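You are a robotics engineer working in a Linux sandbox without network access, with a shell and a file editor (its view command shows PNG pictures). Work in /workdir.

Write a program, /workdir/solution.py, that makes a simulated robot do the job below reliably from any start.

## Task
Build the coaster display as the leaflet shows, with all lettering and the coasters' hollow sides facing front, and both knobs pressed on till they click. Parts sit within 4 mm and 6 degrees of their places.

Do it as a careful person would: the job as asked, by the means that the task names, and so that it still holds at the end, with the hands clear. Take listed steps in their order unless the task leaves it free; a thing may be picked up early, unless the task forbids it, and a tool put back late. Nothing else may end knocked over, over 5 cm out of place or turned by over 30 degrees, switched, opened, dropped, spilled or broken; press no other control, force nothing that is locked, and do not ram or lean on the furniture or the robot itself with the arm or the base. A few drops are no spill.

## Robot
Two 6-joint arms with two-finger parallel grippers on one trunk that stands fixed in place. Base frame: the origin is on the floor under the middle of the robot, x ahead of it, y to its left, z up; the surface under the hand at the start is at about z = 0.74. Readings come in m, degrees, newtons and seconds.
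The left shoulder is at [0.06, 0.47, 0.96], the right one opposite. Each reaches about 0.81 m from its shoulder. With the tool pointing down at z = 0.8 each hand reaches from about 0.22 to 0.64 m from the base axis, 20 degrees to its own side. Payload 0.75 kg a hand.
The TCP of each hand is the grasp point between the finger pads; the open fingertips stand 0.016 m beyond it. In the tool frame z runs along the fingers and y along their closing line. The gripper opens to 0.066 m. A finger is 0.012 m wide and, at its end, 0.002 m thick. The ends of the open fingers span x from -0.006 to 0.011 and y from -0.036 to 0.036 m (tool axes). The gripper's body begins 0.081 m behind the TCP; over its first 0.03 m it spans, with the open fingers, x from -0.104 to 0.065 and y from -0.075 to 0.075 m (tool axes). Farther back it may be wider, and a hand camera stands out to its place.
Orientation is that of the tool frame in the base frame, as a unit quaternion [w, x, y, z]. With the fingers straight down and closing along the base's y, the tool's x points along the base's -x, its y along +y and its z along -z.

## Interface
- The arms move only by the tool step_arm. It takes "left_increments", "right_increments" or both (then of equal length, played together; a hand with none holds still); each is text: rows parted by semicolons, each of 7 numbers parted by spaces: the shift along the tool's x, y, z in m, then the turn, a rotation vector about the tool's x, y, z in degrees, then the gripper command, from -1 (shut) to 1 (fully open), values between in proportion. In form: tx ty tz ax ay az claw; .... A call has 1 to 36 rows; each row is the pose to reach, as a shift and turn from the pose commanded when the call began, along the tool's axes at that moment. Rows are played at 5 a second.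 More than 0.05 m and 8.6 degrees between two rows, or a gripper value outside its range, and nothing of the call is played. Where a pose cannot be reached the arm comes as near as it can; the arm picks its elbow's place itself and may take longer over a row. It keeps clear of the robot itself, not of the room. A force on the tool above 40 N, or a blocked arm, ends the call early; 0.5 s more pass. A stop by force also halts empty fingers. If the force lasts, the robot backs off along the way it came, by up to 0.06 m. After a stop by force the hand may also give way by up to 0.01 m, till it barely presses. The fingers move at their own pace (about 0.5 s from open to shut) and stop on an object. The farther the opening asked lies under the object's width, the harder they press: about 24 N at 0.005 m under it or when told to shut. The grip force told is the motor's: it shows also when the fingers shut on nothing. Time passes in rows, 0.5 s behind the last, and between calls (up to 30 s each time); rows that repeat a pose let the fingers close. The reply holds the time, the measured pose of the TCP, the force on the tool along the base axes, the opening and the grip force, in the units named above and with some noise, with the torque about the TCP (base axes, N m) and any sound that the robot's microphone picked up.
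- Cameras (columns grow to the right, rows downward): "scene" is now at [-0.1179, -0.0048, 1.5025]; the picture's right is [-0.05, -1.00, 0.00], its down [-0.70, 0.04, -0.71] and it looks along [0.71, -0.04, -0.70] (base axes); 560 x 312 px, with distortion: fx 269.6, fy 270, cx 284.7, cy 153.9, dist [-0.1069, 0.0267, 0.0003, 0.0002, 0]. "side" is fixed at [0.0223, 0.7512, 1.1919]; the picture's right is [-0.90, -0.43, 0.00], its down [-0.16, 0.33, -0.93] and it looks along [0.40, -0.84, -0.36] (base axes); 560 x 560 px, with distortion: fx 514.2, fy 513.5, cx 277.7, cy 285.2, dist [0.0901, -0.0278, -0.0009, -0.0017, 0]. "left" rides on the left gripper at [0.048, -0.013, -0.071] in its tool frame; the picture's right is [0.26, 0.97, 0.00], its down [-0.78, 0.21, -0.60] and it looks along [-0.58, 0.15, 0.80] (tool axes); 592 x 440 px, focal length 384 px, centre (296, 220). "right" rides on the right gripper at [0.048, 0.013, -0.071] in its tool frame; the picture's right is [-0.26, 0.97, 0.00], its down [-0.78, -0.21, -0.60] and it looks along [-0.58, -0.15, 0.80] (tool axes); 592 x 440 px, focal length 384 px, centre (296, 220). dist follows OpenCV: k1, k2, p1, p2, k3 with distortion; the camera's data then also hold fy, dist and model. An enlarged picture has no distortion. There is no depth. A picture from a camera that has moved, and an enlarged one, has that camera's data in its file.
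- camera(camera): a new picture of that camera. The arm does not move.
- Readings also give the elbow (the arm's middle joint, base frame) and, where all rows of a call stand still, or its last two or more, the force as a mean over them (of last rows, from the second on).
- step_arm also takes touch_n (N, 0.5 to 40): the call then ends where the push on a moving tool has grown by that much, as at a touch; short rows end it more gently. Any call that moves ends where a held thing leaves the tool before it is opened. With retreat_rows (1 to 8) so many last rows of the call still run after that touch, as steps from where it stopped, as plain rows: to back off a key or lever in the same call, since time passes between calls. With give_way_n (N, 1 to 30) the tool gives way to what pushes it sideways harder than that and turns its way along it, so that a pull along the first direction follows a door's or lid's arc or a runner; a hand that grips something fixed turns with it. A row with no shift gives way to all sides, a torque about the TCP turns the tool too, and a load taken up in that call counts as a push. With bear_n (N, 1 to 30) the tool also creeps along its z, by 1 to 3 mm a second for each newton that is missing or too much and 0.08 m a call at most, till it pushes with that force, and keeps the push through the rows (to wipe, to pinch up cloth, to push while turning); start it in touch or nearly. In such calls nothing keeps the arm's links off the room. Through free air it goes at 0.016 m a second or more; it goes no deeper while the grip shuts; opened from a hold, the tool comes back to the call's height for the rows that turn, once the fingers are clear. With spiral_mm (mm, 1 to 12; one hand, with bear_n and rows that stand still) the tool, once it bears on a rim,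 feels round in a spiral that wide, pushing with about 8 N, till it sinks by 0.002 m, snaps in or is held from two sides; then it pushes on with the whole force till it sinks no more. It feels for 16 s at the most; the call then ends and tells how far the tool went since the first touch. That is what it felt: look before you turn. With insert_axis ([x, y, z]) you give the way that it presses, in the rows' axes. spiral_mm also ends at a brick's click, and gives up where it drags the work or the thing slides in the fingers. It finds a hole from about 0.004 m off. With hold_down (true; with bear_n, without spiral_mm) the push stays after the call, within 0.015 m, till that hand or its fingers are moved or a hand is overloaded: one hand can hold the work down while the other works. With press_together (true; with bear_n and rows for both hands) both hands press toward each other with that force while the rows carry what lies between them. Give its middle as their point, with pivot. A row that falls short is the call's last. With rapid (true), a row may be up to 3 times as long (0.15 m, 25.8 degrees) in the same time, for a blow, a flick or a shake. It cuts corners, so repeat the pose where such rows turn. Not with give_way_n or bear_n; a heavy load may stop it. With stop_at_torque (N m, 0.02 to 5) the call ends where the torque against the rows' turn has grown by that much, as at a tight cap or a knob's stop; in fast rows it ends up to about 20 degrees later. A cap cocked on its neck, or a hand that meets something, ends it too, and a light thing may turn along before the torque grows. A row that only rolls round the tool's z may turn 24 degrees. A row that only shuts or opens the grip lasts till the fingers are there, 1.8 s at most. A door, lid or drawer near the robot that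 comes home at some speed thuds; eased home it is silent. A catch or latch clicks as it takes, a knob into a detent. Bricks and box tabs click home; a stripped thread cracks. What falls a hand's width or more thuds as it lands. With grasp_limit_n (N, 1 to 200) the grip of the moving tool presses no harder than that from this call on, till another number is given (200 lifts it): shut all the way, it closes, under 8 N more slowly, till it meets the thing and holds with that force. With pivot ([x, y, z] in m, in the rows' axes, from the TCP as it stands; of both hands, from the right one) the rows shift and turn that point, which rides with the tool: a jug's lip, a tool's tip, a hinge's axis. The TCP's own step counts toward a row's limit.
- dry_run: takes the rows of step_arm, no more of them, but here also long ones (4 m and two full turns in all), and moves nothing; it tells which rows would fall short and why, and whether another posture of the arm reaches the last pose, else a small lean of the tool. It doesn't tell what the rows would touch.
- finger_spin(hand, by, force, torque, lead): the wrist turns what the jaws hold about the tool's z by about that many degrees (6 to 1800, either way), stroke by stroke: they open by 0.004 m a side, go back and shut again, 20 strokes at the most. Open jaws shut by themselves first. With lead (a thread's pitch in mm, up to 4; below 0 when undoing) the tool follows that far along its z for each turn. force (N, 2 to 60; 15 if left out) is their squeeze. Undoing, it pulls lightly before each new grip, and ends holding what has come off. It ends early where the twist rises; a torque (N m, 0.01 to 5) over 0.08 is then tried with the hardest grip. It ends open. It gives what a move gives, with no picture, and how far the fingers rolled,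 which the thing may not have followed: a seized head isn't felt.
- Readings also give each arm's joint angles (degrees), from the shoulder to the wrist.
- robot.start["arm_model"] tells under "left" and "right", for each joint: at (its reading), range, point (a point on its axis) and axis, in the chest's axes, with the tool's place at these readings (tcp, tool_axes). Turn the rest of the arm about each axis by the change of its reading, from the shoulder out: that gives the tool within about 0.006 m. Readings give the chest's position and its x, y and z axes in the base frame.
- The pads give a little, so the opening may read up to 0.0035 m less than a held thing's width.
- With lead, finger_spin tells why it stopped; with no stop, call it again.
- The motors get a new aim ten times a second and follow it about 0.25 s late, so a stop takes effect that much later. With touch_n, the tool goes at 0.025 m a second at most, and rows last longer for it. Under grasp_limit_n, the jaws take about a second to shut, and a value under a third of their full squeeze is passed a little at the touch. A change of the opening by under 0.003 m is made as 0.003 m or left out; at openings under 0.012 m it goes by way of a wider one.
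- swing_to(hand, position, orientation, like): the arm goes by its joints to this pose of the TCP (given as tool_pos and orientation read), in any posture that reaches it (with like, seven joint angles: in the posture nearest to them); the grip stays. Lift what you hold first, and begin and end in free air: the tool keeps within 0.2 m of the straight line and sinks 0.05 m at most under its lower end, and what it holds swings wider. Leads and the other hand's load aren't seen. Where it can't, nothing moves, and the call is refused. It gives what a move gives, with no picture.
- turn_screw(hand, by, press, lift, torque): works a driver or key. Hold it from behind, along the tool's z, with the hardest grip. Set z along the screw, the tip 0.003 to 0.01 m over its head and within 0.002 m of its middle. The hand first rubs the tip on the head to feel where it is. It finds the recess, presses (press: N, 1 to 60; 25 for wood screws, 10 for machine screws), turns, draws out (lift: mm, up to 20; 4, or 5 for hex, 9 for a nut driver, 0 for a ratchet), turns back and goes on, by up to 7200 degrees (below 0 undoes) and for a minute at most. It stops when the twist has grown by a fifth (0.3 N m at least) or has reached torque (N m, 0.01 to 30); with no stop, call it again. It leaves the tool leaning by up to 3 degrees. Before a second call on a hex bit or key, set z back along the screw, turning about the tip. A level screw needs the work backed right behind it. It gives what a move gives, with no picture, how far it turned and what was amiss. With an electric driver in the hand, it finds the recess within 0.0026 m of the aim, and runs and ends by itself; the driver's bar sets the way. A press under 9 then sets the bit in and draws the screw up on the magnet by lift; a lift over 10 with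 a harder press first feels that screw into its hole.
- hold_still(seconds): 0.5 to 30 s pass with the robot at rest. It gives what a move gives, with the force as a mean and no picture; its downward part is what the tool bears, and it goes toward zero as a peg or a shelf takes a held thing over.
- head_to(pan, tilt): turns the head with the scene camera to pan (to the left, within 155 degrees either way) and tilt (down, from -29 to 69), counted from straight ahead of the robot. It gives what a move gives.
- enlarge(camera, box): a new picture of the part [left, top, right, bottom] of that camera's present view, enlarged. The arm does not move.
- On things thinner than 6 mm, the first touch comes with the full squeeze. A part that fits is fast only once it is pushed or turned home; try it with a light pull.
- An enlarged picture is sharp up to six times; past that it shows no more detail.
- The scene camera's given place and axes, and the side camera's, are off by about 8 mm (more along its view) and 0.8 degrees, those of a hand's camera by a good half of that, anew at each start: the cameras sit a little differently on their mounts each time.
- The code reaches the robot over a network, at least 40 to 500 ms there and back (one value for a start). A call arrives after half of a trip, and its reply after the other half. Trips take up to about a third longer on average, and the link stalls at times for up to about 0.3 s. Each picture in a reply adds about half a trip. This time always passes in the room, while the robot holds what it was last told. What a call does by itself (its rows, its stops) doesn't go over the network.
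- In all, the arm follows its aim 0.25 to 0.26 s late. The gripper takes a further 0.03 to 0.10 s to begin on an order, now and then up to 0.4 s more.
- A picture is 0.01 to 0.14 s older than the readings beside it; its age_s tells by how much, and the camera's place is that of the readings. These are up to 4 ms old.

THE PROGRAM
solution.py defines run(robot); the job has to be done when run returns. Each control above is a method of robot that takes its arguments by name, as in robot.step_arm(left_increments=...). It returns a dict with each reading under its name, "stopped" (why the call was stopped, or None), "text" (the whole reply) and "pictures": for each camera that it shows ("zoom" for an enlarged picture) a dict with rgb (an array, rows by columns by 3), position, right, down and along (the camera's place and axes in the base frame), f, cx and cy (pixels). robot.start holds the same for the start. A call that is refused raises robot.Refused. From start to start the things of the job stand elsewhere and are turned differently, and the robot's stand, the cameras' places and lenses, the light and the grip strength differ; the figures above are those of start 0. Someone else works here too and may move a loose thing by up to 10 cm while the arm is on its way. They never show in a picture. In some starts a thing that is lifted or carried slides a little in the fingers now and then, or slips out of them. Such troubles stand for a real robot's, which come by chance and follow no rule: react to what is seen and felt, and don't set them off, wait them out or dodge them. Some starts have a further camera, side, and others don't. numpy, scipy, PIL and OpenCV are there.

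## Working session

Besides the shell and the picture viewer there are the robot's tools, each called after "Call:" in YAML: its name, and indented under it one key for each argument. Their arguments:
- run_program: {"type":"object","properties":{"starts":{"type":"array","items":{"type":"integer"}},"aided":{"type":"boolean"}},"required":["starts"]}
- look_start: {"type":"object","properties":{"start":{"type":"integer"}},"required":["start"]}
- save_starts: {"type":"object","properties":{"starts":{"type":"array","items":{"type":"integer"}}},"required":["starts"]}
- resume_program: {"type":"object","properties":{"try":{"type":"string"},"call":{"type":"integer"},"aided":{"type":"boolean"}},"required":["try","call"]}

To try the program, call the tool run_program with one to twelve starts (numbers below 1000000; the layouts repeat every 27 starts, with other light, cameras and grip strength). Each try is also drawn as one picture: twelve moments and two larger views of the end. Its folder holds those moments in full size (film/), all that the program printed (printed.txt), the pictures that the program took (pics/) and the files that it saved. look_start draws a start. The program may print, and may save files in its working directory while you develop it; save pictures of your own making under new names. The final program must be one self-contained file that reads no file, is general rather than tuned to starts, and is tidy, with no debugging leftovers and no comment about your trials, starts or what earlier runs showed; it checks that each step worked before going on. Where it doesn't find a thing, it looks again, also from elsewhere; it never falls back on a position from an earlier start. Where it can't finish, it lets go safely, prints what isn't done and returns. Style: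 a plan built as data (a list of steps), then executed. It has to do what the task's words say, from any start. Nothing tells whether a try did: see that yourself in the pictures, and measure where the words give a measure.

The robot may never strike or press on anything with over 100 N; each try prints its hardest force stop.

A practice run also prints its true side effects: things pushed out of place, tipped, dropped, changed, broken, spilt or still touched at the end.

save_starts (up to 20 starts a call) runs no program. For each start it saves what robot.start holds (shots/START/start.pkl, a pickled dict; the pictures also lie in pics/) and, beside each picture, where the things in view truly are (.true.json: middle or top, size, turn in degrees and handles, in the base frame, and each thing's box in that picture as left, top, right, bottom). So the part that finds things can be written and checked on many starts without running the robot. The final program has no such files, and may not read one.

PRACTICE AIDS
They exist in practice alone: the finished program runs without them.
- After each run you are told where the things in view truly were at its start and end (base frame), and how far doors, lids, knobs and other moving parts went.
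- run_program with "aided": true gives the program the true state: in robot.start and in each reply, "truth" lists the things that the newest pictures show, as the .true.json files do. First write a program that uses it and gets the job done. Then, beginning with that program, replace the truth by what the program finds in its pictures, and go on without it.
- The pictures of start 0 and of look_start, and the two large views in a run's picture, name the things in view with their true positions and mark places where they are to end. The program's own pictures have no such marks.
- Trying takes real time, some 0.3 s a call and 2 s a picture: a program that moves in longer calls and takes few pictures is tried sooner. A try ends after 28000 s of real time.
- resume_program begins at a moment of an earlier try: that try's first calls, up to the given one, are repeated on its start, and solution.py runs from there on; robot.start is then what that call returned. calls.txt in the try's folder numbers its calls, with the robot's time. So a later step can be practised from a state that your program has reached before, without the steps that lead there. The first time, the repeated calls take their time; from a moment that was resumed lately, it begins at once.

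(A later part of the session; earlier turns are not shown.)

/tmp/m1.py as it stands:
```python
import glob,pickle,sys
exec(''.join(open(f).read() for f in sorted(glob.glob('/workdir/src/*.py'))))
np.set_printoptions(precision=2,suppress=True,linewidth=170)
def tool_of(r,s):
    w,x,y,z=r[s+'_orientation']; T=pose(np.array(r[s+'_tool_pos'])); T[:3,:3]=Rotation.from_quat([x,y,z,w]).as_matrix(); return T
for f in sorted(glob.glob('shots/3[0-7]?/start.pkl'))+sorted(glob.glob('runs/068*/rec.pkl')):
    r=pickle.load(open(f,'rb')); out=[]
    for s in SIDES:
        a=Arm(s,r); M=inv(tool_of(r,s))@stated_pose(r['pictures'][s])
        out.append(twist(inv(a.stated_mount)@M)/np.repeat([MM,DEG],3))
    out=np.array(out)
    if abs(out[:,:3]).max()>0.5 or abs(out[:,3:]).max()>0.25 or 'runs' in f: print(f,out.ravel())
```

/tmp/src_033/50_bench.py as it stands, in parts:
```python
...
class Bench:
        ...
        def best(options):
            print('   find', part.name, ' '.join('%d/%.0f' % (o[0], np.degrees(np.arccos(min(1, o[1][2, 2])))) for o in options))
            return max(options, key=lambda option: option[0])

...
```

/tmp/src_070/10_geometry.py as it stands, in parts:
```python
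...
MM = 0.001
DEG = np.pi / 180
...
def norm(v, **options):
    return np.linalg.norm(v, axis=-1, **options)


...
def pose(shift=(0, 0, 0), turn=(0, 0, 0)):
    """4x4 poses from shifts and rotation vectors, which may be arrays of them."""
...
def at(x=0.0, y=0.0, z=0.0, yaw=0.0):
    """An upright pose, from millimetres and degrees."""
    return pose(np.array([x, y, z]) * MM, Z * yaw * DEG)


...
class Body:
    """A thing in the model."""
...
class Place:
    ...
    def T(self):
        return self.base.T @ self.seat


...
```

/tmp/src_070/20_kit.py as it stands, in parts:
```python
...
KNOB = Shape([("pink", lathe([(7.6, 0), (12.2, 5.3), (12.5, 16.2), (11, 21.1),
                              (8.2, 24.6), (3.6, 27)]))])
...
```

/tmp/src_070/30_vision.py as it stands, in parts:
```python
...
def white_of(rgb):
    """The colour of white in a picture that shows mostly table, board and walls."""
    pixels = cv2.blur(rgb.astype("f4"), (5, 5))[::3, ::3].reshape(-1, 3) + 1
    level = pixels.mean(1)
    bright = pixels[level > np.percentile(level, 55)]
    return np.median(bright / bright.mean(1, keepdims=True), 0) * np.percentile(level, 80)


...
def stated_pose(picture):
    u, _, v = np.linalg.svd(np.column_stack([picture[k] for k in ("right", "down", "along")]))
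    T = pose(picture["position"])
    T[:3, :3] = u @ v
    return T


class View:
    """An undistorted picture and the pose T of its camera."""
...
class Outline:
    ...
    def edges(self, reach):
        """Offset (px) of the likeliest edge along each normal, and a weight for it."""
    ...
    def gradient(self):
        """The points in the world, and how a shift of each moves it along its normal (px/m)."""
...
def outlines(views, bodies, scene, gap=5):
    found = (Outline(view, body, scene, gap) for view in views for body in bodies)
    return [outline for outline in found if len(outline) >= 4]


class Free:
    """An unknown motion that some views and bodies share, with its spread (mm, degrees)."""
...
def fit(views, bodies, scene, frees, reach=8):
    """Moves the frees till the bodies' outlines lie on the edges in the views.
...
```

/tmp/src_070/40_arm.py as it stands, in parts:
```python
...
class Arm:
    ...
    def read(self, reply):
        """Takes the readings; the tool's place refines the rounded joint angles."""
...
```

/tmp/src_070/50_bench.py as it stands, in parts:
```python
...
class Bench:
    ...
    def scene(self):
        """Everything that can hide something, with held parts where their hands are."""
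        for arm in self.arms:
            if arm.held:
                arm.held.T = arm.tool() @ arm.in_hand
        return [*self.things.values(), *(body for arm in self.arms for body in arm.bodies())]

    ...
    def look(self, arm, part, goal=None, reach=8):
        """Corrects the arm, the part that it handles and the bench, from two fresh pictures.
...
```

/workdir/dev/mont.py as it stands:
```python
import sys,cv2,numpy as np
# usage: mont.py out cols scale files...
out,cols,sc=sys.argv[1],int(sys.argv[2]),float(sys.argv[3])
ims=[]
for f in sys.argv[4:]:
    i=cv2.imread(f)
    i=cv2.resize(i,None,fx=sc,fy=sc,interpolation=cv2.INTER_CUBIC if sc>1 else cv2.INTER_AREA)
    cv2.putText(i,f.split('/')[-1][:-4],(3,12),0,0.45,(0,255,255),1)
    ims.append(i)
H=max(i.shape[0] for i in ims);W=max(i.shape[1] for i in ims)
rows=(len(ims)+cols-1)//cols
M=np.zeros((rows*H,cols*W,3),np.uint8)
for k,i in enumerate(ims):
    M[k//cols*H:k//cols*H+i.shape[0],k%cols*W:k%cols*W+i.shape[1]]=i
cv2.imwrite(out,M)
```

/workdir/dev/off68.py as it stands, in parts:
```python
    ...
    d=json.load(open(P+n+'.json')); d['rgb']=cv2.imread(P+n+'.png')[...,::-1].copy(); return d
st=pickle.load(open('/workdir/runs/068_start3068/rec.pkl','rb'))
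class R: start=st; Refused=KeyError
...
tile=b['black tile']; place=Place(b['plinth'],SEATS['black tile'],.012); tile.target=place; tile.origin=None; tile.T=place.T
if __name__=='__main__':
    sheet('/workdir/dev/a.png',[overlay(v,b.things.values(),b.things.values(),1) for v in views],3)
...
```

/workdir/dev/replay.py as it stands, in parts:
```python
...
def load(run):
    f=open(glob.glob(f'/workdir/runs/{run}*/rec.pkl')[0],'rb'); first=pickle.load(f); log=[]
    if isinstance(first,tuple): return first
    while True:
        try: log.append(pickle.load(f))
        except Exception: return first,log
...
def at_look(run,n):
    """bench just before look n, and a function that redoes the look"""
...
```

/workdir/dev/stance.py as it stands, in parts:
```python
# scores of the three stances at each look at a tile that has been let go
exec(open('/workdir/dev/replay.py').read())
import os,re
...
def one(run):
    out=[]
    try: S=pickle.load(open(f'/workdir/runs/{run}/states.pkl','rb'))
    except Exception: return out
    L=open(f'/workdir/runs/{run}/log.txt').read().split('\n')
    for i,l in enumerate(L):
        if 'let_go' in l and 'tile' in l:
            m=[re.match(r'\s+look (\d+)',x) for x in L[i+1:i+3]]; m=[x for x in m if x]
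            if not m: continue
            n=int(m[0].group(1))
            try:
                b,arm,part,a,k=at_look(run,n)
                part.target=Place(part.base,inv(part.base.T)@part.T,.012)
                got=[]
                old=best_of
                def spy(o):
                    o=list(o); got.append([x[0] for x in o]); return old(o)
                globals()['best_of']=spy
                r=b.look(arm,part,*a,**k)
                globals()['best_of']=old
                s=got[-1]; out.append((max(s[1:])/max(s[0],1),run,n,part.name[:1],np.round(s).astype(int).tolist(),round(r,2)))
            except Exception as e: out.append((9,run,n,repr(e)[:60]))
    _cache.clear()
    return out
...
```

```bash
cd /workdir; sed -i 's#shots/3\[0-7\]?/start.pkl#shots/3075/start.pkl#; s#+sorted(glob.glob(.runs/068\*/rec.pkl.))##; s#if abs.*in f: print#print#; s#inv(a.stated_mount)@M#inv(at(yaw=-14.87*SIDES[s])@pose([0.0497,0,-0.071],-36.66*DEG*Y)@at(yaw=90))@M#' /tmp/m1.py; python /tmp/m1.py; P=runs/070_start3075/pics; python dev/mont.py dev/a.png 4 0.8 $P/{1039_left,1052_left,1056_left,1057_zoom,1062_left,1063_zoom,1075_left,1076_zoom,1081_left,1088_left,1101_left,1102_zoom}.png
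```

```text
shots/3075/start.pkl [-0.14 -0.32  3.25 -0.12 -0.13  0.06  0.82 -0.48 -0.2  -0.06 -0.14  0.07]
```

View /workdir/dev/a.png

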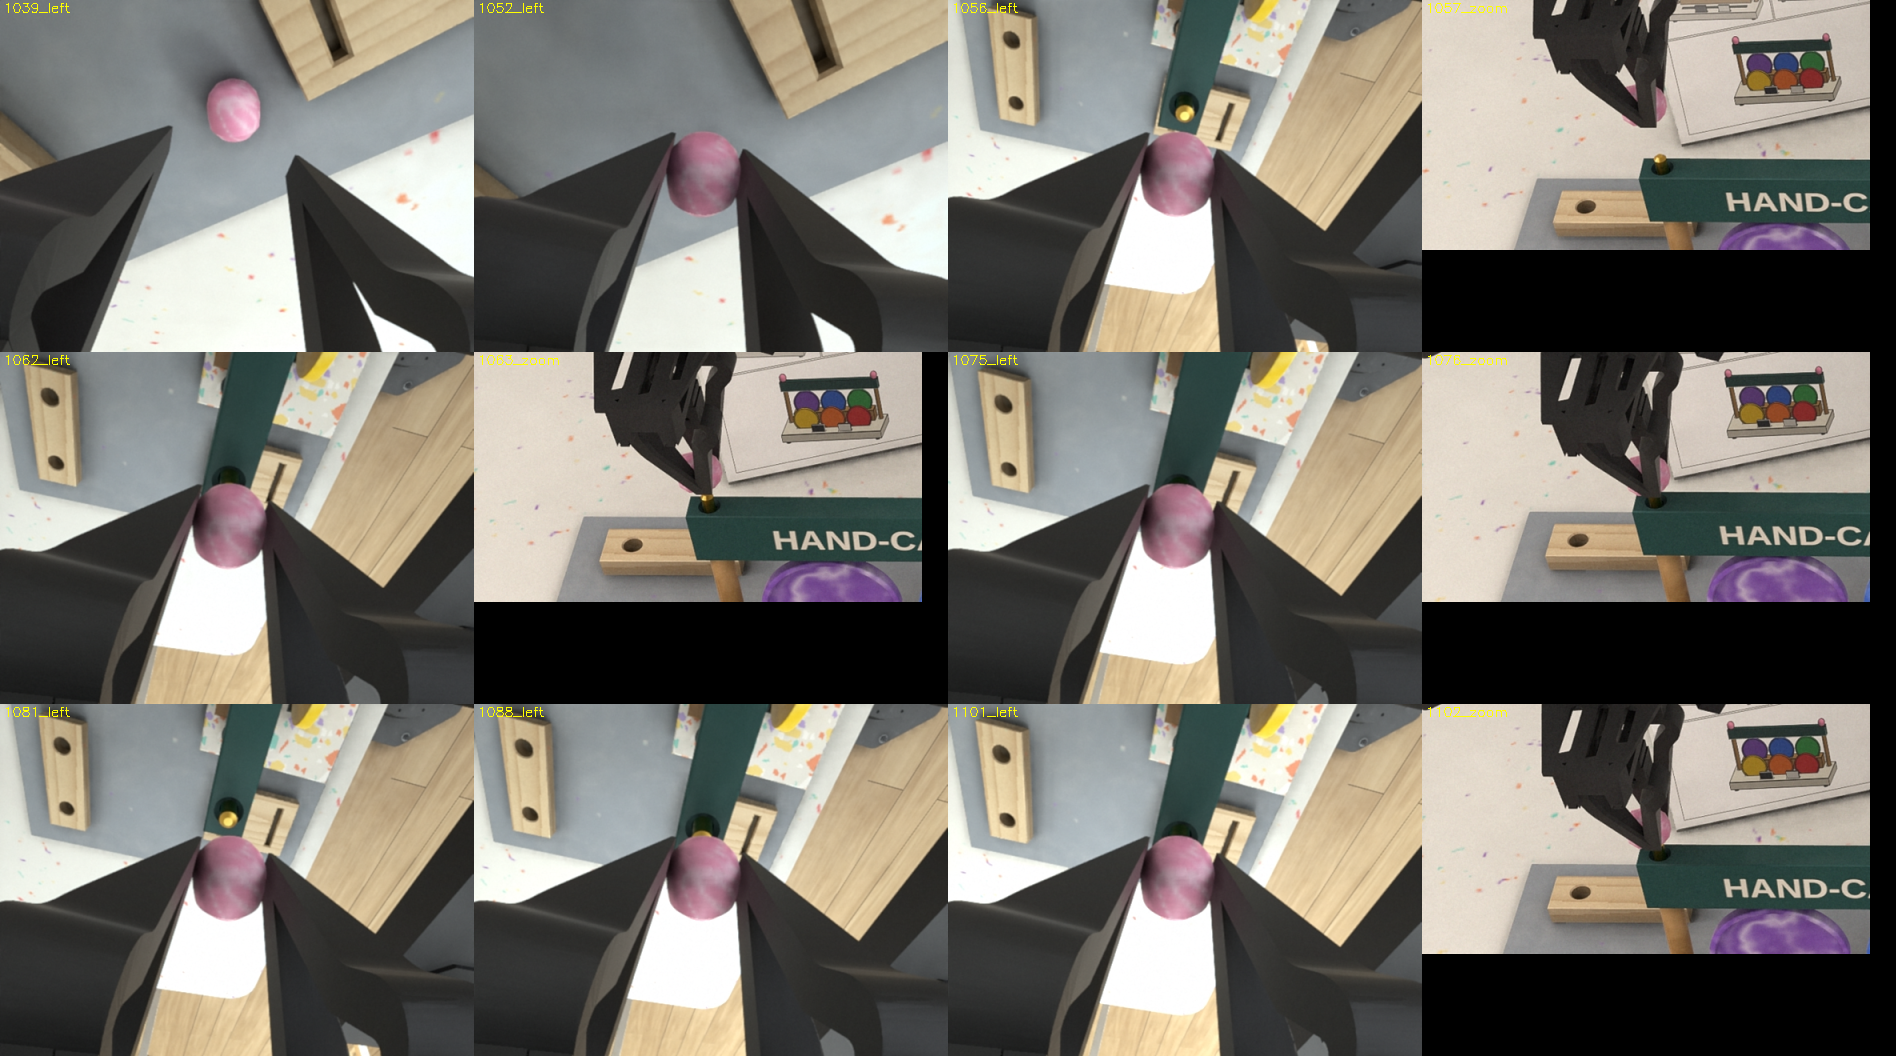

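```bash
cd /workdir; P=runs/070_start3075/pics; awk '{printf "%s:%s ", $1,substr($4,1,3)} END{print ""}' runs/070_start3075/calls.txt | grep -o "[0-9]*:swi" | tr '\n' ' '; ls $P | grep png | awk -F_ '{print $1+0, $2}' | sort -n | awk '$1>=60 && $1<480 {printf "%s%s ", $1, substr($2,1,1)}'; python dev/mont.py dev/a.png 4 0.8 $P/{1014_zoom,1018_zoom,1025_zoom,1034_zoom,1035_zoom,1038_zoom,1040_zoom,1049_zoom}.png
```

```text
1:swi 2:swi 781:swi 960:swi 1142:swi 1165:swi 60r 62r 65r 68r 70r 73r 75r 78r 82r 85z 86z 87z 88z 89z 90z 91z 93z 94z 97z 99r 100z 110z 115r 116z 118r 119z 125r 126z 134r 135z 139r 140z 141z 146z 147l 148z 158z 162l 163z 165l 166z 172l 173z 178l 179z 184l 185z 186z 189z 190l 191z 201z 204l 205z 207l 208z 213l 214z 220l 221z 226l 227z 228z 231z 232l 233z 243z 246z 247r 248z 258z 293z 294z 296z 297z 298z 299z 300z 301z 302z 303z 304z 305z 306z 309z 310r 311z 321z 324r 325z 327z 328r 329z 336r 337z 350r 352z 356r 357z 361l 362z 374l 375z 378z 379l 380z 385l 386z 403l 404z 408l 409z 413l 414z 426l 427z 430z 431l 432z 438l 439z 450l 451z 455l 456z 459l 460z 472l 473z 475z 476l 477z 
```

View /workdir/dev/a.png

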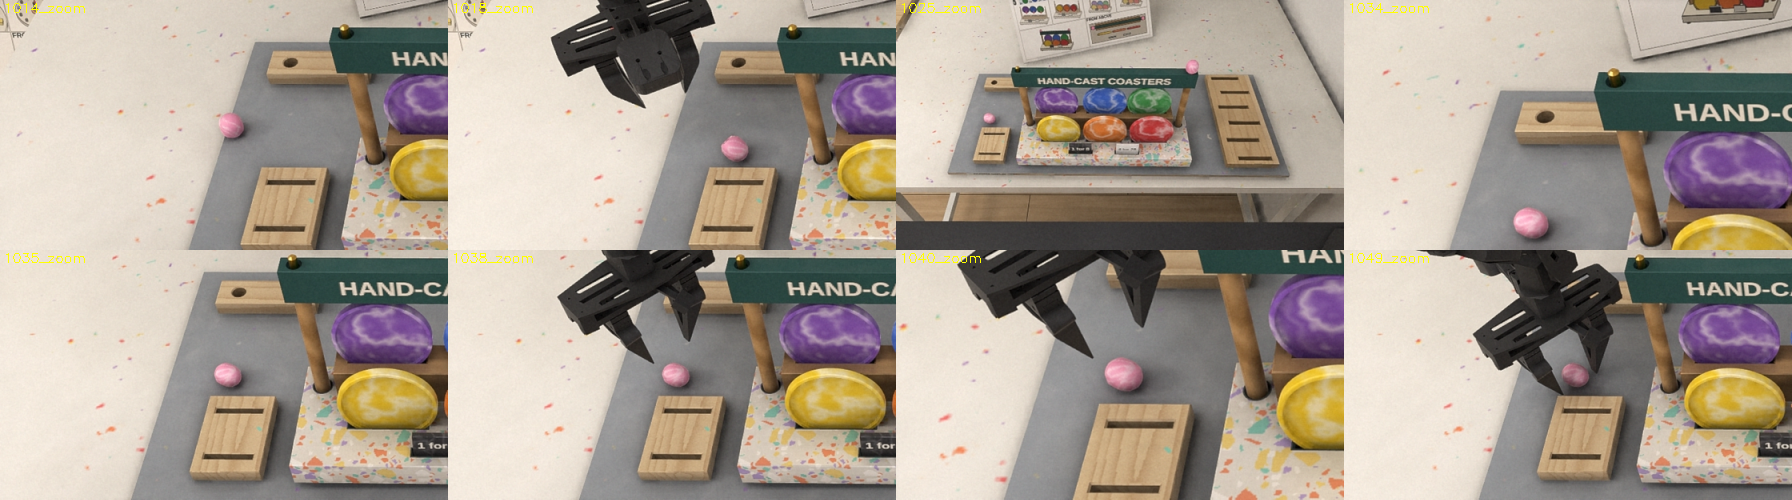

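```bash
cd /workdir; sed -n '/^class Body/,/^def clearance/p' src/10_geometry.py | head -90; grep -n "class Place" -A14 src/*.py | cut -d- -f3-; cat > /tmp/k1.py <<'EOF'
exec(open('/workdir/dev/replay.py').read())
import json
def misfit(view,body,scene):
    lines=outlines([view],[body],scene,2)
    if not lines: return 0,0
    line=lines[0]; px=norm(line.gradient()[1])*MM
    offset,weight=line.edges(2+2*px.max())
    w=np.minimum(2*weight,1)
    return (w*np.minimum(abs(offset)/px,1.0)**2).sum(),w.sum()
LIES=[pose()] if 0 else [np.eye(4)]+[at(yaw=y)@pose(turn=Y*t*DEG) for t in(49,92,107) for y in range(0,360,20)]
def scores(views,knob,scene):
    T0=knob.T; mid=knob.middle; out=[]
    for L in LIES:
        row=[]
        for v in views:
            knob.T=pose(mid)@L@pose(-knob.shape.middle)
            fit([v],[knob],scene,[Free([knob],pose(mid),2,0.01)],8)
            s,w=misfit(v,knob,scene); row.append(np.sqrt(s/max(w,1)))
        out.append(row)
    knob.T=T0; return np.array(out)
def show(tag,S):
    tot=np.sqrt((S**2).mean(1)); k=1+tot[1:].argmin()
    print(tag,'upright',S[0],'best other',S[k],(49,92,107)[(k-1)//18],(k-1)%18*20)
if __name__=='__main__':
  for run in ('068_start3062','068_start3066','068_start3068','069_start3070','069_start49'):
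    log=open(f'/workdir/runs/{run}/log.txt').read().split('\n')
    ns=[int(log[i+1].split()[1]) for i,l in enumerate(log) if '> take knob' in l and 'look' in log[i+1]]
    for n in ns:
        b,arm,part,a,k=at_look(run,n); b.look(arm,part,*a,**k); t=time.time()
        show(f'{run} {n}',scores(b.last_views,part,b.scene()))
  print(time.time()-t)
  P='/workdir/runs/070_start3075/pics/'
  def pic(n):
    d=json.load(open(P+n+'.json')); d['rgb']=cv2.imread(P+n+'.png')[...,::-1].copy(); return d
  for names in(('1039_left','1040_zoom'),):
    S=[]
    for n in names:
        p=pic(n); v=View(p,stated_pose(p),white_of(p['rgb'])); m=v.maps['pink']>128
        m=cv2.morphologyEx(m.astype('u1'),cv2.MORPH_OPEN,np.ones((7,7))); c=np.argwhere(m).mean(0)[::-1]
        ray=v.T[:3,:3]@np.r_[(c-v.centre)/v.focal,1]; knob=Body(KNOB,np.eye(4),'knob','knob'); best=[]
        for z in np.arange(.745,.785,.004):
            mid=v.T[:3,3]+ray*(z-v.T[2,3])/ray[2]; knob.T=pose(mid-KNOB.middle); s=scores([v],knob,[knob]); best.append((s.min(),z,s))
        _,z,s=min(best,key=lambda x:x[0]); print(n,z); S.append(s[:,0])
    show('3075',np.array(S).T)
EOF
python /tmp/k1.py
```

```text
class Body:
    """A thing in the model."""
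    shape: Shape
    T: np.ndarray
    name: str = ""
    kind: str = ""
    base: object = None         # the body that it rests on; none while it is held or lost
    origin: object = None       # the place that it was last taken from
    target: object = None       # the place that it was last brought to

    @property
    def upright(self):
        return self.T[2, 2] > 0.9

    @property
    def propped(self):
        """Whether it is a bar with one end higher than the other."""
        return self.kind in BARS and abs(self.T[2, 1]) > 1.5 * DEG

    @property
    def middle(self):
        return carry(self.T, self.shape.middle[None])[0]

    @property
    def points(self):
        return carry(self.T, self.shape.points)

    def leave(self, sink=0.0):
        """Notes that the body no longer rests on its base, and where it did."""
        self.origin, self.base = Place(self.base, inv(self.base.T) @ self.T, sink), None


@dataclass
class Place:
    """A pose on a base, and how deep (m) a part goes in to get there."""
    base: Body
    seat: np.ndarray
    sink: float = 0.0

    @property
    def T(self):
        return self.base.T @ self.seat


def hidden(eye, points, bodies):
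    """Which of the points the bodies hide from the eye; a solid around the eye hides nothing."""
    covered = np.zeros(len(points), bool)
    for body in bodies:
        back = inv(body.T)
        origin = carry(back, eye[None])[0]
        rays = carry(back, points) - origin
        lengths = (rays * rays).sum(1)
        for planes, middle, radius in body.shape.hulls:
            nearest = origin + np.clip(rays @ (middle - origin) / lengths, 0, 1)[:, None] * rays
            near = np.flatnonzero((norm(nearest - middle) < radius) & ~covered)
            heights = planes[:, :3] @ origin + planes[:, 3] + 0.4 * MM
            if len(near) and heights.max() > 3 * MM:
                slope = rays[near] @ planes[:, :3].T + 1e-15
                cut = -heights / slope
                enter = np.where(slope < 0, cut, 0).max(1, initial=0)
                covered[near] = enter < np.where(slope > 0, cut, 1).min(1, initial=1)
    return covered


def clearance(points, radii, bodies, enough=0.04):
src/10_geometry.py:194:class Place:
    """A pose on a base, and how deep (m) a part goes in to get there."""
    base: Body
    seat: np.ndarray
    sink: float = 0.0

    @property
    def T(self):
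        return self.base.T @ self.seat


def hidden(eye, points, bodies):
    """Which of the points the bodies hide from the eye; a solid around the eye hides nothing."""
    covered = np.zeros(len(points), bool)
    for body in bodies:
068_start3062 93 upright [0.1  0.11] best other [0.51 0.31] 107 200
068_start3062 99 upright [0.31 0.06] best other [0.41 0.09] 49 200
068_start3062 105 upright [0.08 0.16] best other [0.32 0.41] 49 40
068_start3066 87 upright [0.16 0.12] best other [0.55 0.2 ] 107 20
068_start3066 93 upright [0.47 0.1 ] best other [0.5  0.22] 49 340
068_start3066 99 upright [0.19 0.1 ] best other [0.37 0.45] 49 40
068_start3068 90 upright [0.08 0.15] best other [0.55 0.21] 92 20
068_start3068 96 upright [0.19 0.  ] best other [0.31 0.  ] 92 200
068_start3068 102 upright [0.09 0.14] best other [0.4  0.33] 49 20
069_start3070 12 upright [0.09 0.14] best other [0.66 0.21] 107 20
069_start49 8 upright [0.14 0.12] best other [0.68 0.25] 107 20
0.8379943370819092
1039_left 0.757
1040_zoom 0.765
3075 upright [0.56 0.66] best other [0.18 0.23] 92 240
```

```bash
cd /workdir && ls && ls src dev && wc -l src/*.py solution.py && cmp solution.py /tmp/solution_070.py && echo same && cat dev/build.sh
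```

```text
dev
pics
runs
shots
solution.py
src
start0
dev:
a.png
agree.py
all.txt
armfit.py
armfit2.py
b.png
ba0.py
ba1.py
base.py
base2.py
bench.pkl
bench.py
build.sh
c.png
cad.py
coarse.py
coarse2.py
coarse3.py
coarse4.py
collect.py
crook.py
crop.py
debug.py
e1.py
e2.py
e3.py
ed.py
eng.py
entry.py
fake.py
feas.py
finds
finds.py
handfit.py
k.py
kin0.py
kp.py
lay.py
looks.py
lying.py
m.py
m2.py
mem.py
mk10.py
mont.py
o1.txt
o2.txt
off68.py
one.py
ratio.py
rect.py
replay.py
signerr.py
signs
signset.py
signtest.py
slides.py
slip.py
slots.py
stance.py
surv.py
surv2.py
t1.py
t10.py
t11.py
t12.py
t13.py
t2.py
t3.py
t4.py
t5.py
t6.py
t7.py
t8.py
t9.py
terr.py
tilefinds.py
tol.py
tours.py
unused.py
wall.py
why.py
why2.py
x.py
y.py

src:
10_geometry.py
20_kit.py
30_vision.py
40_arm.py
50_bench.py
60_paths.py
70_choice.py
80_skills.py
90_plan.py
   244 src/10_geometry.py
   186 src/20_kit.py
   312 src/30_vision.py
   326 src/40_arm.py
   440 src/50_bench.py
   163 src/60_paths.py
   166 src/70_choice.py
   352 src/80_skills.py
   316 src/90_plan.py
  2505 solution.py
  5010 total
same
#!/bin/bash
cd /workdir
cat src/*.py > solution.py
for f in "$@"; do cat dev/$f.py >> solution.py; done
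python -m py_compile solution.py && wc -l solution.py; rm -rf __pycache__
```

```bash
cd /workdir && cat src/80_skills.py
```

```text
# ---------------------------------------------------------------------------
# Skills
# ---------------------------------------------------------------------------

def make_room(bench, arm):
    if not bench.other(arm).at_home:
        travel(bench, bench.other(arm), HOME)


def withdraw(bench):
    for arm in bench.arms:
        travel(bench, arm, HOME)


def reach_for(bench, arm, part, kind, hold):
    """Brings the open fingers to either side of a part."""
    machine = bench.machine
    machine.grip([arm], kind.gap)
    travel(bench, arm, arm.solve(part.T @ hold @ BACK_OFF))
    if bench.is_loose(part) and bench.follow(part) or bench.look(arm, part, reach=12) < SEEN:
        raise Failed(f"the {part.name} is not where it was")
    machine.glide(arm, part.T @ hold @ at(z=-28), 0.004)
    leeway = 8 if part.kind in BARS else 5
    for short in (23, 18, 13, 8, 4, 1, 0):
        goal = part.T @ hold @ at(z=-short)
        machine.creep(arm, goal, 0.3)
        if norm((goal - arm.tool())[:3, 3]) > (leeway + short / 2) * MM:
            raise Failed(f"the {arm.side} hand does not get to the {part.name}")
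    if bench.is_loose(part) and bench.follow(part):
        raise Failed(f"the {part.name} has been moved")


def check_grip(arm, part, kind):
    if abs(arm.opening / MM - kind.width + 1.5) > 4.5:
        raise Failed(f"the {arm.side} hand did not close on the {part.name}")


def take(bench, part, way):
    """Grips a part and lifts it clear."""
    machine, arm, kind = bench.machine, way.arm, way.kind
    if not np.isfinite(way.cost):
        raise Failed(f"no hand can move the {part.name}")
    make_room(bench, arm)
    reach_for(bench, arm, part, kind, way.hold)
    machine.grip([arm], 0)
    machine.clicked = False
    part.leave(0 if bench.is_loose(part) else kind.sink * MM)
    check_grip(arm, part, kind)
    arm.clasp(part, kind, way.hold)
    machine.lift(arm, kind.sink * MM + HOVER)
    bench.look(arm, part)
    check_hold(arm)


def tool_for(arm, goal):
    """The tool's pose that puts the held part at a goal."""
    return goal @ inv(arm.in_hand)


class Lowering:
    """Brings a held part down into a place, by sight and by touch."""

    def __init__(self, bench, arm, place, aside):
        self.bench, self.machine, self.arm, self.part = bench, bench.machine, arm, arm.held
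        self.aside = aside * [1, 1, 0]
        tools = tool_for(arm, place.T @ arm.kind.turns)
        cost = visit_costs(bench, arm, arm.kind, tools, [self.part])
        if not np.isfinite(cost).any():
            raise Failed(f"the {arm.side} hand cannot bring the {self.part.name} to its place")
        self.place = Place(place.base, place.seat @ arm.kind.turns[cost.argmin()], place.sink)

    def above(self, height):
        return shifted(tool_for(self.arm, self.place.T), self.aside + Z * height)

    def offset(self):
        return (self.arm.tool() @ self.arm.in_hand - self.place.T)[:3, 3]

    def astray(self):
        return norm(self.offset()[:2]) > 7 * MM or self.offset()[2] < -5 * MM

    def watch(self):
        self.bench.look(self.arm, self.part, self.place.T)
        check_hold(self.arm)

    def approach(self):
        """Comes to just above the place, and returns the height last aimed at."""
        arm, sink = self.arm, self.place.sink
        travel(self.bench, arm, arm.solve(self.above(sink + HOVER + 12 * MM)))
        plinth = self.bench["plinth"]
        if self.place.base in self.bench.pile(plinth) and self.bench.follow(plinth):
            travel(self.bench, arm, arm.solve(self.above(sink + HOVER + 12 * MM)))
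        self.watch()
        self.machine.glide(arm, self.above(sink + HOVER), 0.003)
        level, watched = sink + HOVER, False
        while self.offset()[2] > sink + 4 * MM and level > sink - 10 * MM:
            level -= 3 * MM
            self.machine.creep(arm, self.above(level))
            if not watched and self.offset()[2] < sink + 11 * MM:
                watched = True
                self.watch()
        return level

    def sink(self, level, enough):
        """Goes down till the part rests no higher than enough; wiggles it where it catches."""
        arm, wiggles, stalls = self.arm, 0, 0
        while wiggles < 5 and level > -25 * MM:
            before = self.offset()[2]
            level -= 7 * MM if 6 * MM < before < self.place.sink - 8 * MM else 3 * MM
            self.machine.creep(arm, self.above(level), 0)
            stalls = stalls + 1 if self.offset()[2] > before - 1.2 * MM else 0
            while (stalls > 2 or stalls and arm.force[2] > 5) and wiggles < 5:
                before = self.offset()[2]
                if before < min(enough, (2.5 + 1.5 * wiggles) * MM):
                    return
                wiggles += 1
                toward = np.clip(-1000 * self.offset(), -2, 2) * [1, 1, 0]
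                circle = ring(1.5 + 0.6 * wiggles, -wiggles / 2, sides=8) + toward
                self.machine.push(arm, self.above(level), [*circle, 0 * Z])
                if self.astray():
                    return
                stalls *= self.offset()[2] > before - 1.5 * MM

    def press(self):
        """Pushes down ever harder till a click is heard."""
        for force in (5, 10, 15, 20, 25, 30):
            self.machine.push(self.arm, self.above(0), [-Z * force] * 2)
            if self.machine.clicked:
                return True
        return False


class Threading(Lowering):
    """Brings the sign down over both posts, which may lean a little in their holes."""

    def astray(self):
        now, due = carry(np.array([self.arm.tool() @ self.arm.in_hand, self.place.T]), SIGN_HOLES)
        return super().astray() or norm((now - due)[:, :2]).max() > 8 * MM

    def watch(self):
        super().watch()
        posts = sorted((self.bench[name] for name in POSTS), key=lambda post: post.T[1, 3])
        for post in posts:
            if self.bench.is_gone(post, self.bench.last_views):
                post.leave(KINDS["post"].sink * MM)
                raise Failed(f"the {post.name} has left its hole")
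        if self.offset()[2] > self.place.sink:
            holes = carry(self.place.T, SIGN_HOLES)
            tips = np.vstack([carry(post.T, POST_TIP) for post in posts])
            onto = level_motion(holes[holes[:, 1].argsort()], tips)
            self.place.seat = inv(self.place.base.T) @ onto @ self.place.T

    def sink(self, level, enough):
        """Goes on only if both tips have entered; a sign with one end caught tilts and jams."""
        while -10 * MM < level - self.offset()[2] and self.offset()[2] > self.place.sink - 6 * MM:
            level -= 3 * MM
            self.machine.creep(self.arm, self.above(level), 0)
        self.watch()
        if abs(self.part.T[2, 1]) < 1.5 * DEG and not self.astray():
            super().sink(level, enough)


def has_lost(arm):
    return arm.opening < (arm.kind.width - 5) * MM


def check_hold(arm):
    if has_lost(arm):
        raise Failed(f"the {arm.held.name} slipped out of the fingers")


def let_go(bench, arm, place):
    """Opens the fingers, draws them back and checks that the part has stayed in its place."""
    machine, part = bench.machine, arm.held
    machine.relax([arm])
    machine.grip([arm], arm.kind.gap)
    arm.held, part.base, part.T = None, place.base, place.T
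    machine.glide(arm, arm.tool() @ BACK_OFF, 0.008)
    if bench.look(arm, part) < SEEN:
        part.base = None
    if part.base is None or place.base.kind != "post" and not rests_in(part, place):
        raise Failed(f"the {part.name} did not stay in its place")


def put(bench, arm, place):
    """Sets the held part into a place; a knob on a post is pressed till it clicks."""
    arm.held.target, snaps = place, place.base.kind == "post"
    enough = 7 * MM if snaps else np.clip(0.4 * place.sink, 4 * MM, 6 * MM)
    drift, threads = np.zeros(3), arm.held.kind == "sign" and place.sink > 0
    for probe in np.array([0 * X, 0 * X, -X, X, Y, -Y]) * 2.5:
        aside = place.T[:3, :3] @ (probe - arm.kind.ahead * X) * MM - drift
        lowering = (Threading if threads else Lowering)(bench, arm, place, aside)
        bench.machine.clicked = False
        lowering.sink(lowering.approach(), enough)
        lowering.watch()
        home = lowering.offset()[2] < enough + 1 * MM and not lowering.astray()
        if snaps:
            home = bench.machine.clicked or home and lowering.press()
        if home:
            return let_go(bench, arm, lowering.place)
        drift = np.clip(lowering.offset() - lowering.aside, -2 * MM, 2 * MM)
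        bench.machine.relax([arm])
        bench.machine.lift(arm, place.sink + HOVER - lowering.offset()[2])
    raise Failed(f"the {arm.held.name} does not go in")


def move(bench, part, way):
    take(bench, part, way)
    put(bench, way.arm, way.place)


def hand_over(bench, giver, offer, way):
    """Passes the held part to the other hand, at the joint angles of the offer."""
    machine, part = bench.machine, giver.held
    taker, kind, hold = way.arm, way.kind, way.hold
    travel(bench, giver, offer)
    bench.look(giver, part)
    check_hold(giver)
    giver.held = None
    try:
        reach_for(bench, taker, part, kind, hold)
        machine.grip([taker], 0)
        check_grip(taker, part, kind)
    except Failed:
        giver.held = part
        free_hand(bench, taker)
        raise
    taker.clasp(part, kind, hold)
    machine.grip([giver], giver.kind.gap + 6 * MM)
    machine.glide(giver, giver.tool() @ BACK_OFF, 0.008)
    make_room(bench, taker)
    bench.look(taker, part)
    check_hold(taker)


def set_down(bench, arm):
    """Puts a held part back where it came from, or else on whatever is right below it."""
    machine = bench.machine
    machine.relax([arm])
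    if arm.held.kind == "knob" and machine.clicked:
        return let_go(bench, arm, arm.held.target)
    try:
        machine.lift(arm, arm.kind.sink * MM + HOVER)
        machine.swing(arm, arm.q - sag(arm.q))
        put(bench, arm, arm.held.origin)
    except Failed:
        if arm.held:
            machine.touch_down(arm)


def free_hand(bench, arm):
    """Sets down what a hand holds, and draws it back from whatever it is at."""
    machine = bench.machine
    if arm.held and not has_lost(arm):
        set_down(bench, arm)
    if arm.held:
        lost, arm.held = arm.held, None
        lost.T = arm.tool() @ arm.in_hand
        lost.T = shifted(lost.T, Z * (TABLE_TOP - lost.points[:, 2].min()))
    if not arm.at_home:
        machine.relax([arm])
        machine.grip([arm], min(FULL_OPENING, max(arm.gap, arm.opening + 14 * MM)))
        with suppress(Failed):
            machine.glide(arm, arm.tool() @ BACK_OFF, 0.008)
        machine.swing(arm, arm.q - sag(arm.q))


def drag(bench, bar, way):
    """Takes a bar by the fingertips, however it leans, and lays it down in the open."""
    machine, arm = bench.machine, way.arm
    make_room(bench, arm)
    reach_for(bench, arm, bar, way.kind, way.hold)
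    machine.grip([arm], 0)
    bar.leave()
    arm.clasp(bar, replace(way.kind, width=max(arm.opening / MM, 16)), way.hold)
    check_hold(arm)
    machine.lift(arm, HOVER)
    travel(bench, arm, arm.solve(shifted(tool_for(arm, way.place.T), Z * HOVER)))
    machine.touch_down(arm)
    arm.held, arm.gap, bar.T = None, FULL_OPENING, way.place.T
    free_hand(bench, arm)


def tilt_of(plinth):
    """The angle by which the plinth's far side hangs lower than its near side."""
    return np.arcsin(plinth.T[0, 2])


def levelled(plinth):
    """The plinth's pose once its far side is raised, about its nearer feet."""
    feet = at(-FEET * np.sign(plinth.T[0, 0]), 0, -PLINTH_HEIGHT)
    return pose((plinth.T @ feet)[:3, 3], Z * heading(plinth.T)) @ inv(feet)


def haul(bench, holds, T, forces):
    """Aims both hands at their holds on the plinth at pose T, and adds a force for each."""
    aims = {arm: arm.solve(T @ holds[arm]) - sag(arm.q) + arm.yielding(force)
            for arm, force in zip(holds, forces)}
    bench.machine.play({arm: [np.clip(aim, arm.q - MOST_LEAD, arm.q + MOST_LEAD)]
                        for arm, aim in aims.items()}, 0.006)


def raise_far_side(bench, holds):
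    """Pulls up ever harder till the plinth's far feet clear the board; returns the force."""
    plinth = bench["plinth"]
    level = levelled(plinth)
    for force in range(6, 31, 2):
        haul(bench, holds, level, [Z * force] * 2)
        fit([bench.zoom(plinth.points)], [plinth], bench.scene(), [bench.play_of(plinth)])
        if tilt_of(plinth) < -0.7 * DEG:
            plinth.T = level
            return force
    raise Failed("the plinth's far side does not rise")


def slide_plinth(bench, goal, lifted=False):
    """Slides the plinth to a goal with both hands, which take part of its weight."""
    machine, plinth = bench.machine, bench["plinth"]
    choice = [HANDLES[int(plinth.T[0, 0] < 0)]] if lifted else HANDLES
    handles = {arm: best_handle(bench, arm, goal, choice) for arm in bench.arms}
    make_room(bench, bench.arms[0])
    for arm, (handle, hold) in handles.items():
        reach_for(bench, arm, plinth, handle, hold)
    machine.grip(bench.arms, 0)
    for arm, (handle, _) in handles.items():
        check_grip(arm, plinth, handle)
    holds = {arm: inv(plinth.T) @ arm.tool() for arm in bench.arms}
    upward = Z * (raise_far_side(bench, holds) if lifted else 5)
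    start, pulls = plinth.T, np.zeros((2, 3))
    spots = np.array([hold[:3, 3] for hold in holds.values()])
    for stride in np.r_[5, 10, np.full(40, 15)] * MM:
        left = norm((goal - plinth.T)[:2, 3])
        if left < 10 * MM:
            break
        target = between(plinth.T, goal, min(1, stride / left))
        haul(bench, holds, target, upward + pulls)
        for arm, (handle, _) in handles.items():
            check_grip(arm, plinth, handle)
        hands = np.array([arm.tool()[:3, 3] for arm in holds])
        pulls = 0.9 * pulls + 200 * (carry(target, spots) - hands) * [1, 1, 0]
        pulls *= min(1, 22 / norm(pulls).max())
        plinth.T = level_motion(carry(start, spots), hands) @ start
    haul(bench, holds, plinth.T, 0 * pulls)
    machine.relax(bench.arms)
    for arm, (handle, _) in handles.items():
        machine.grip([arm], handle.gap)
        machine.glide(arm, arm.tool() @ BACK_OFF, 0.008)
    withdraw(bench)
    bench.review()
    if norm((goal - plinth.T)[:2, 3]) > 25 * MM or lifted and tilt_of(plinth) > 2 * DEG:
        raise Failed("the plinth did not follow the hands")
```

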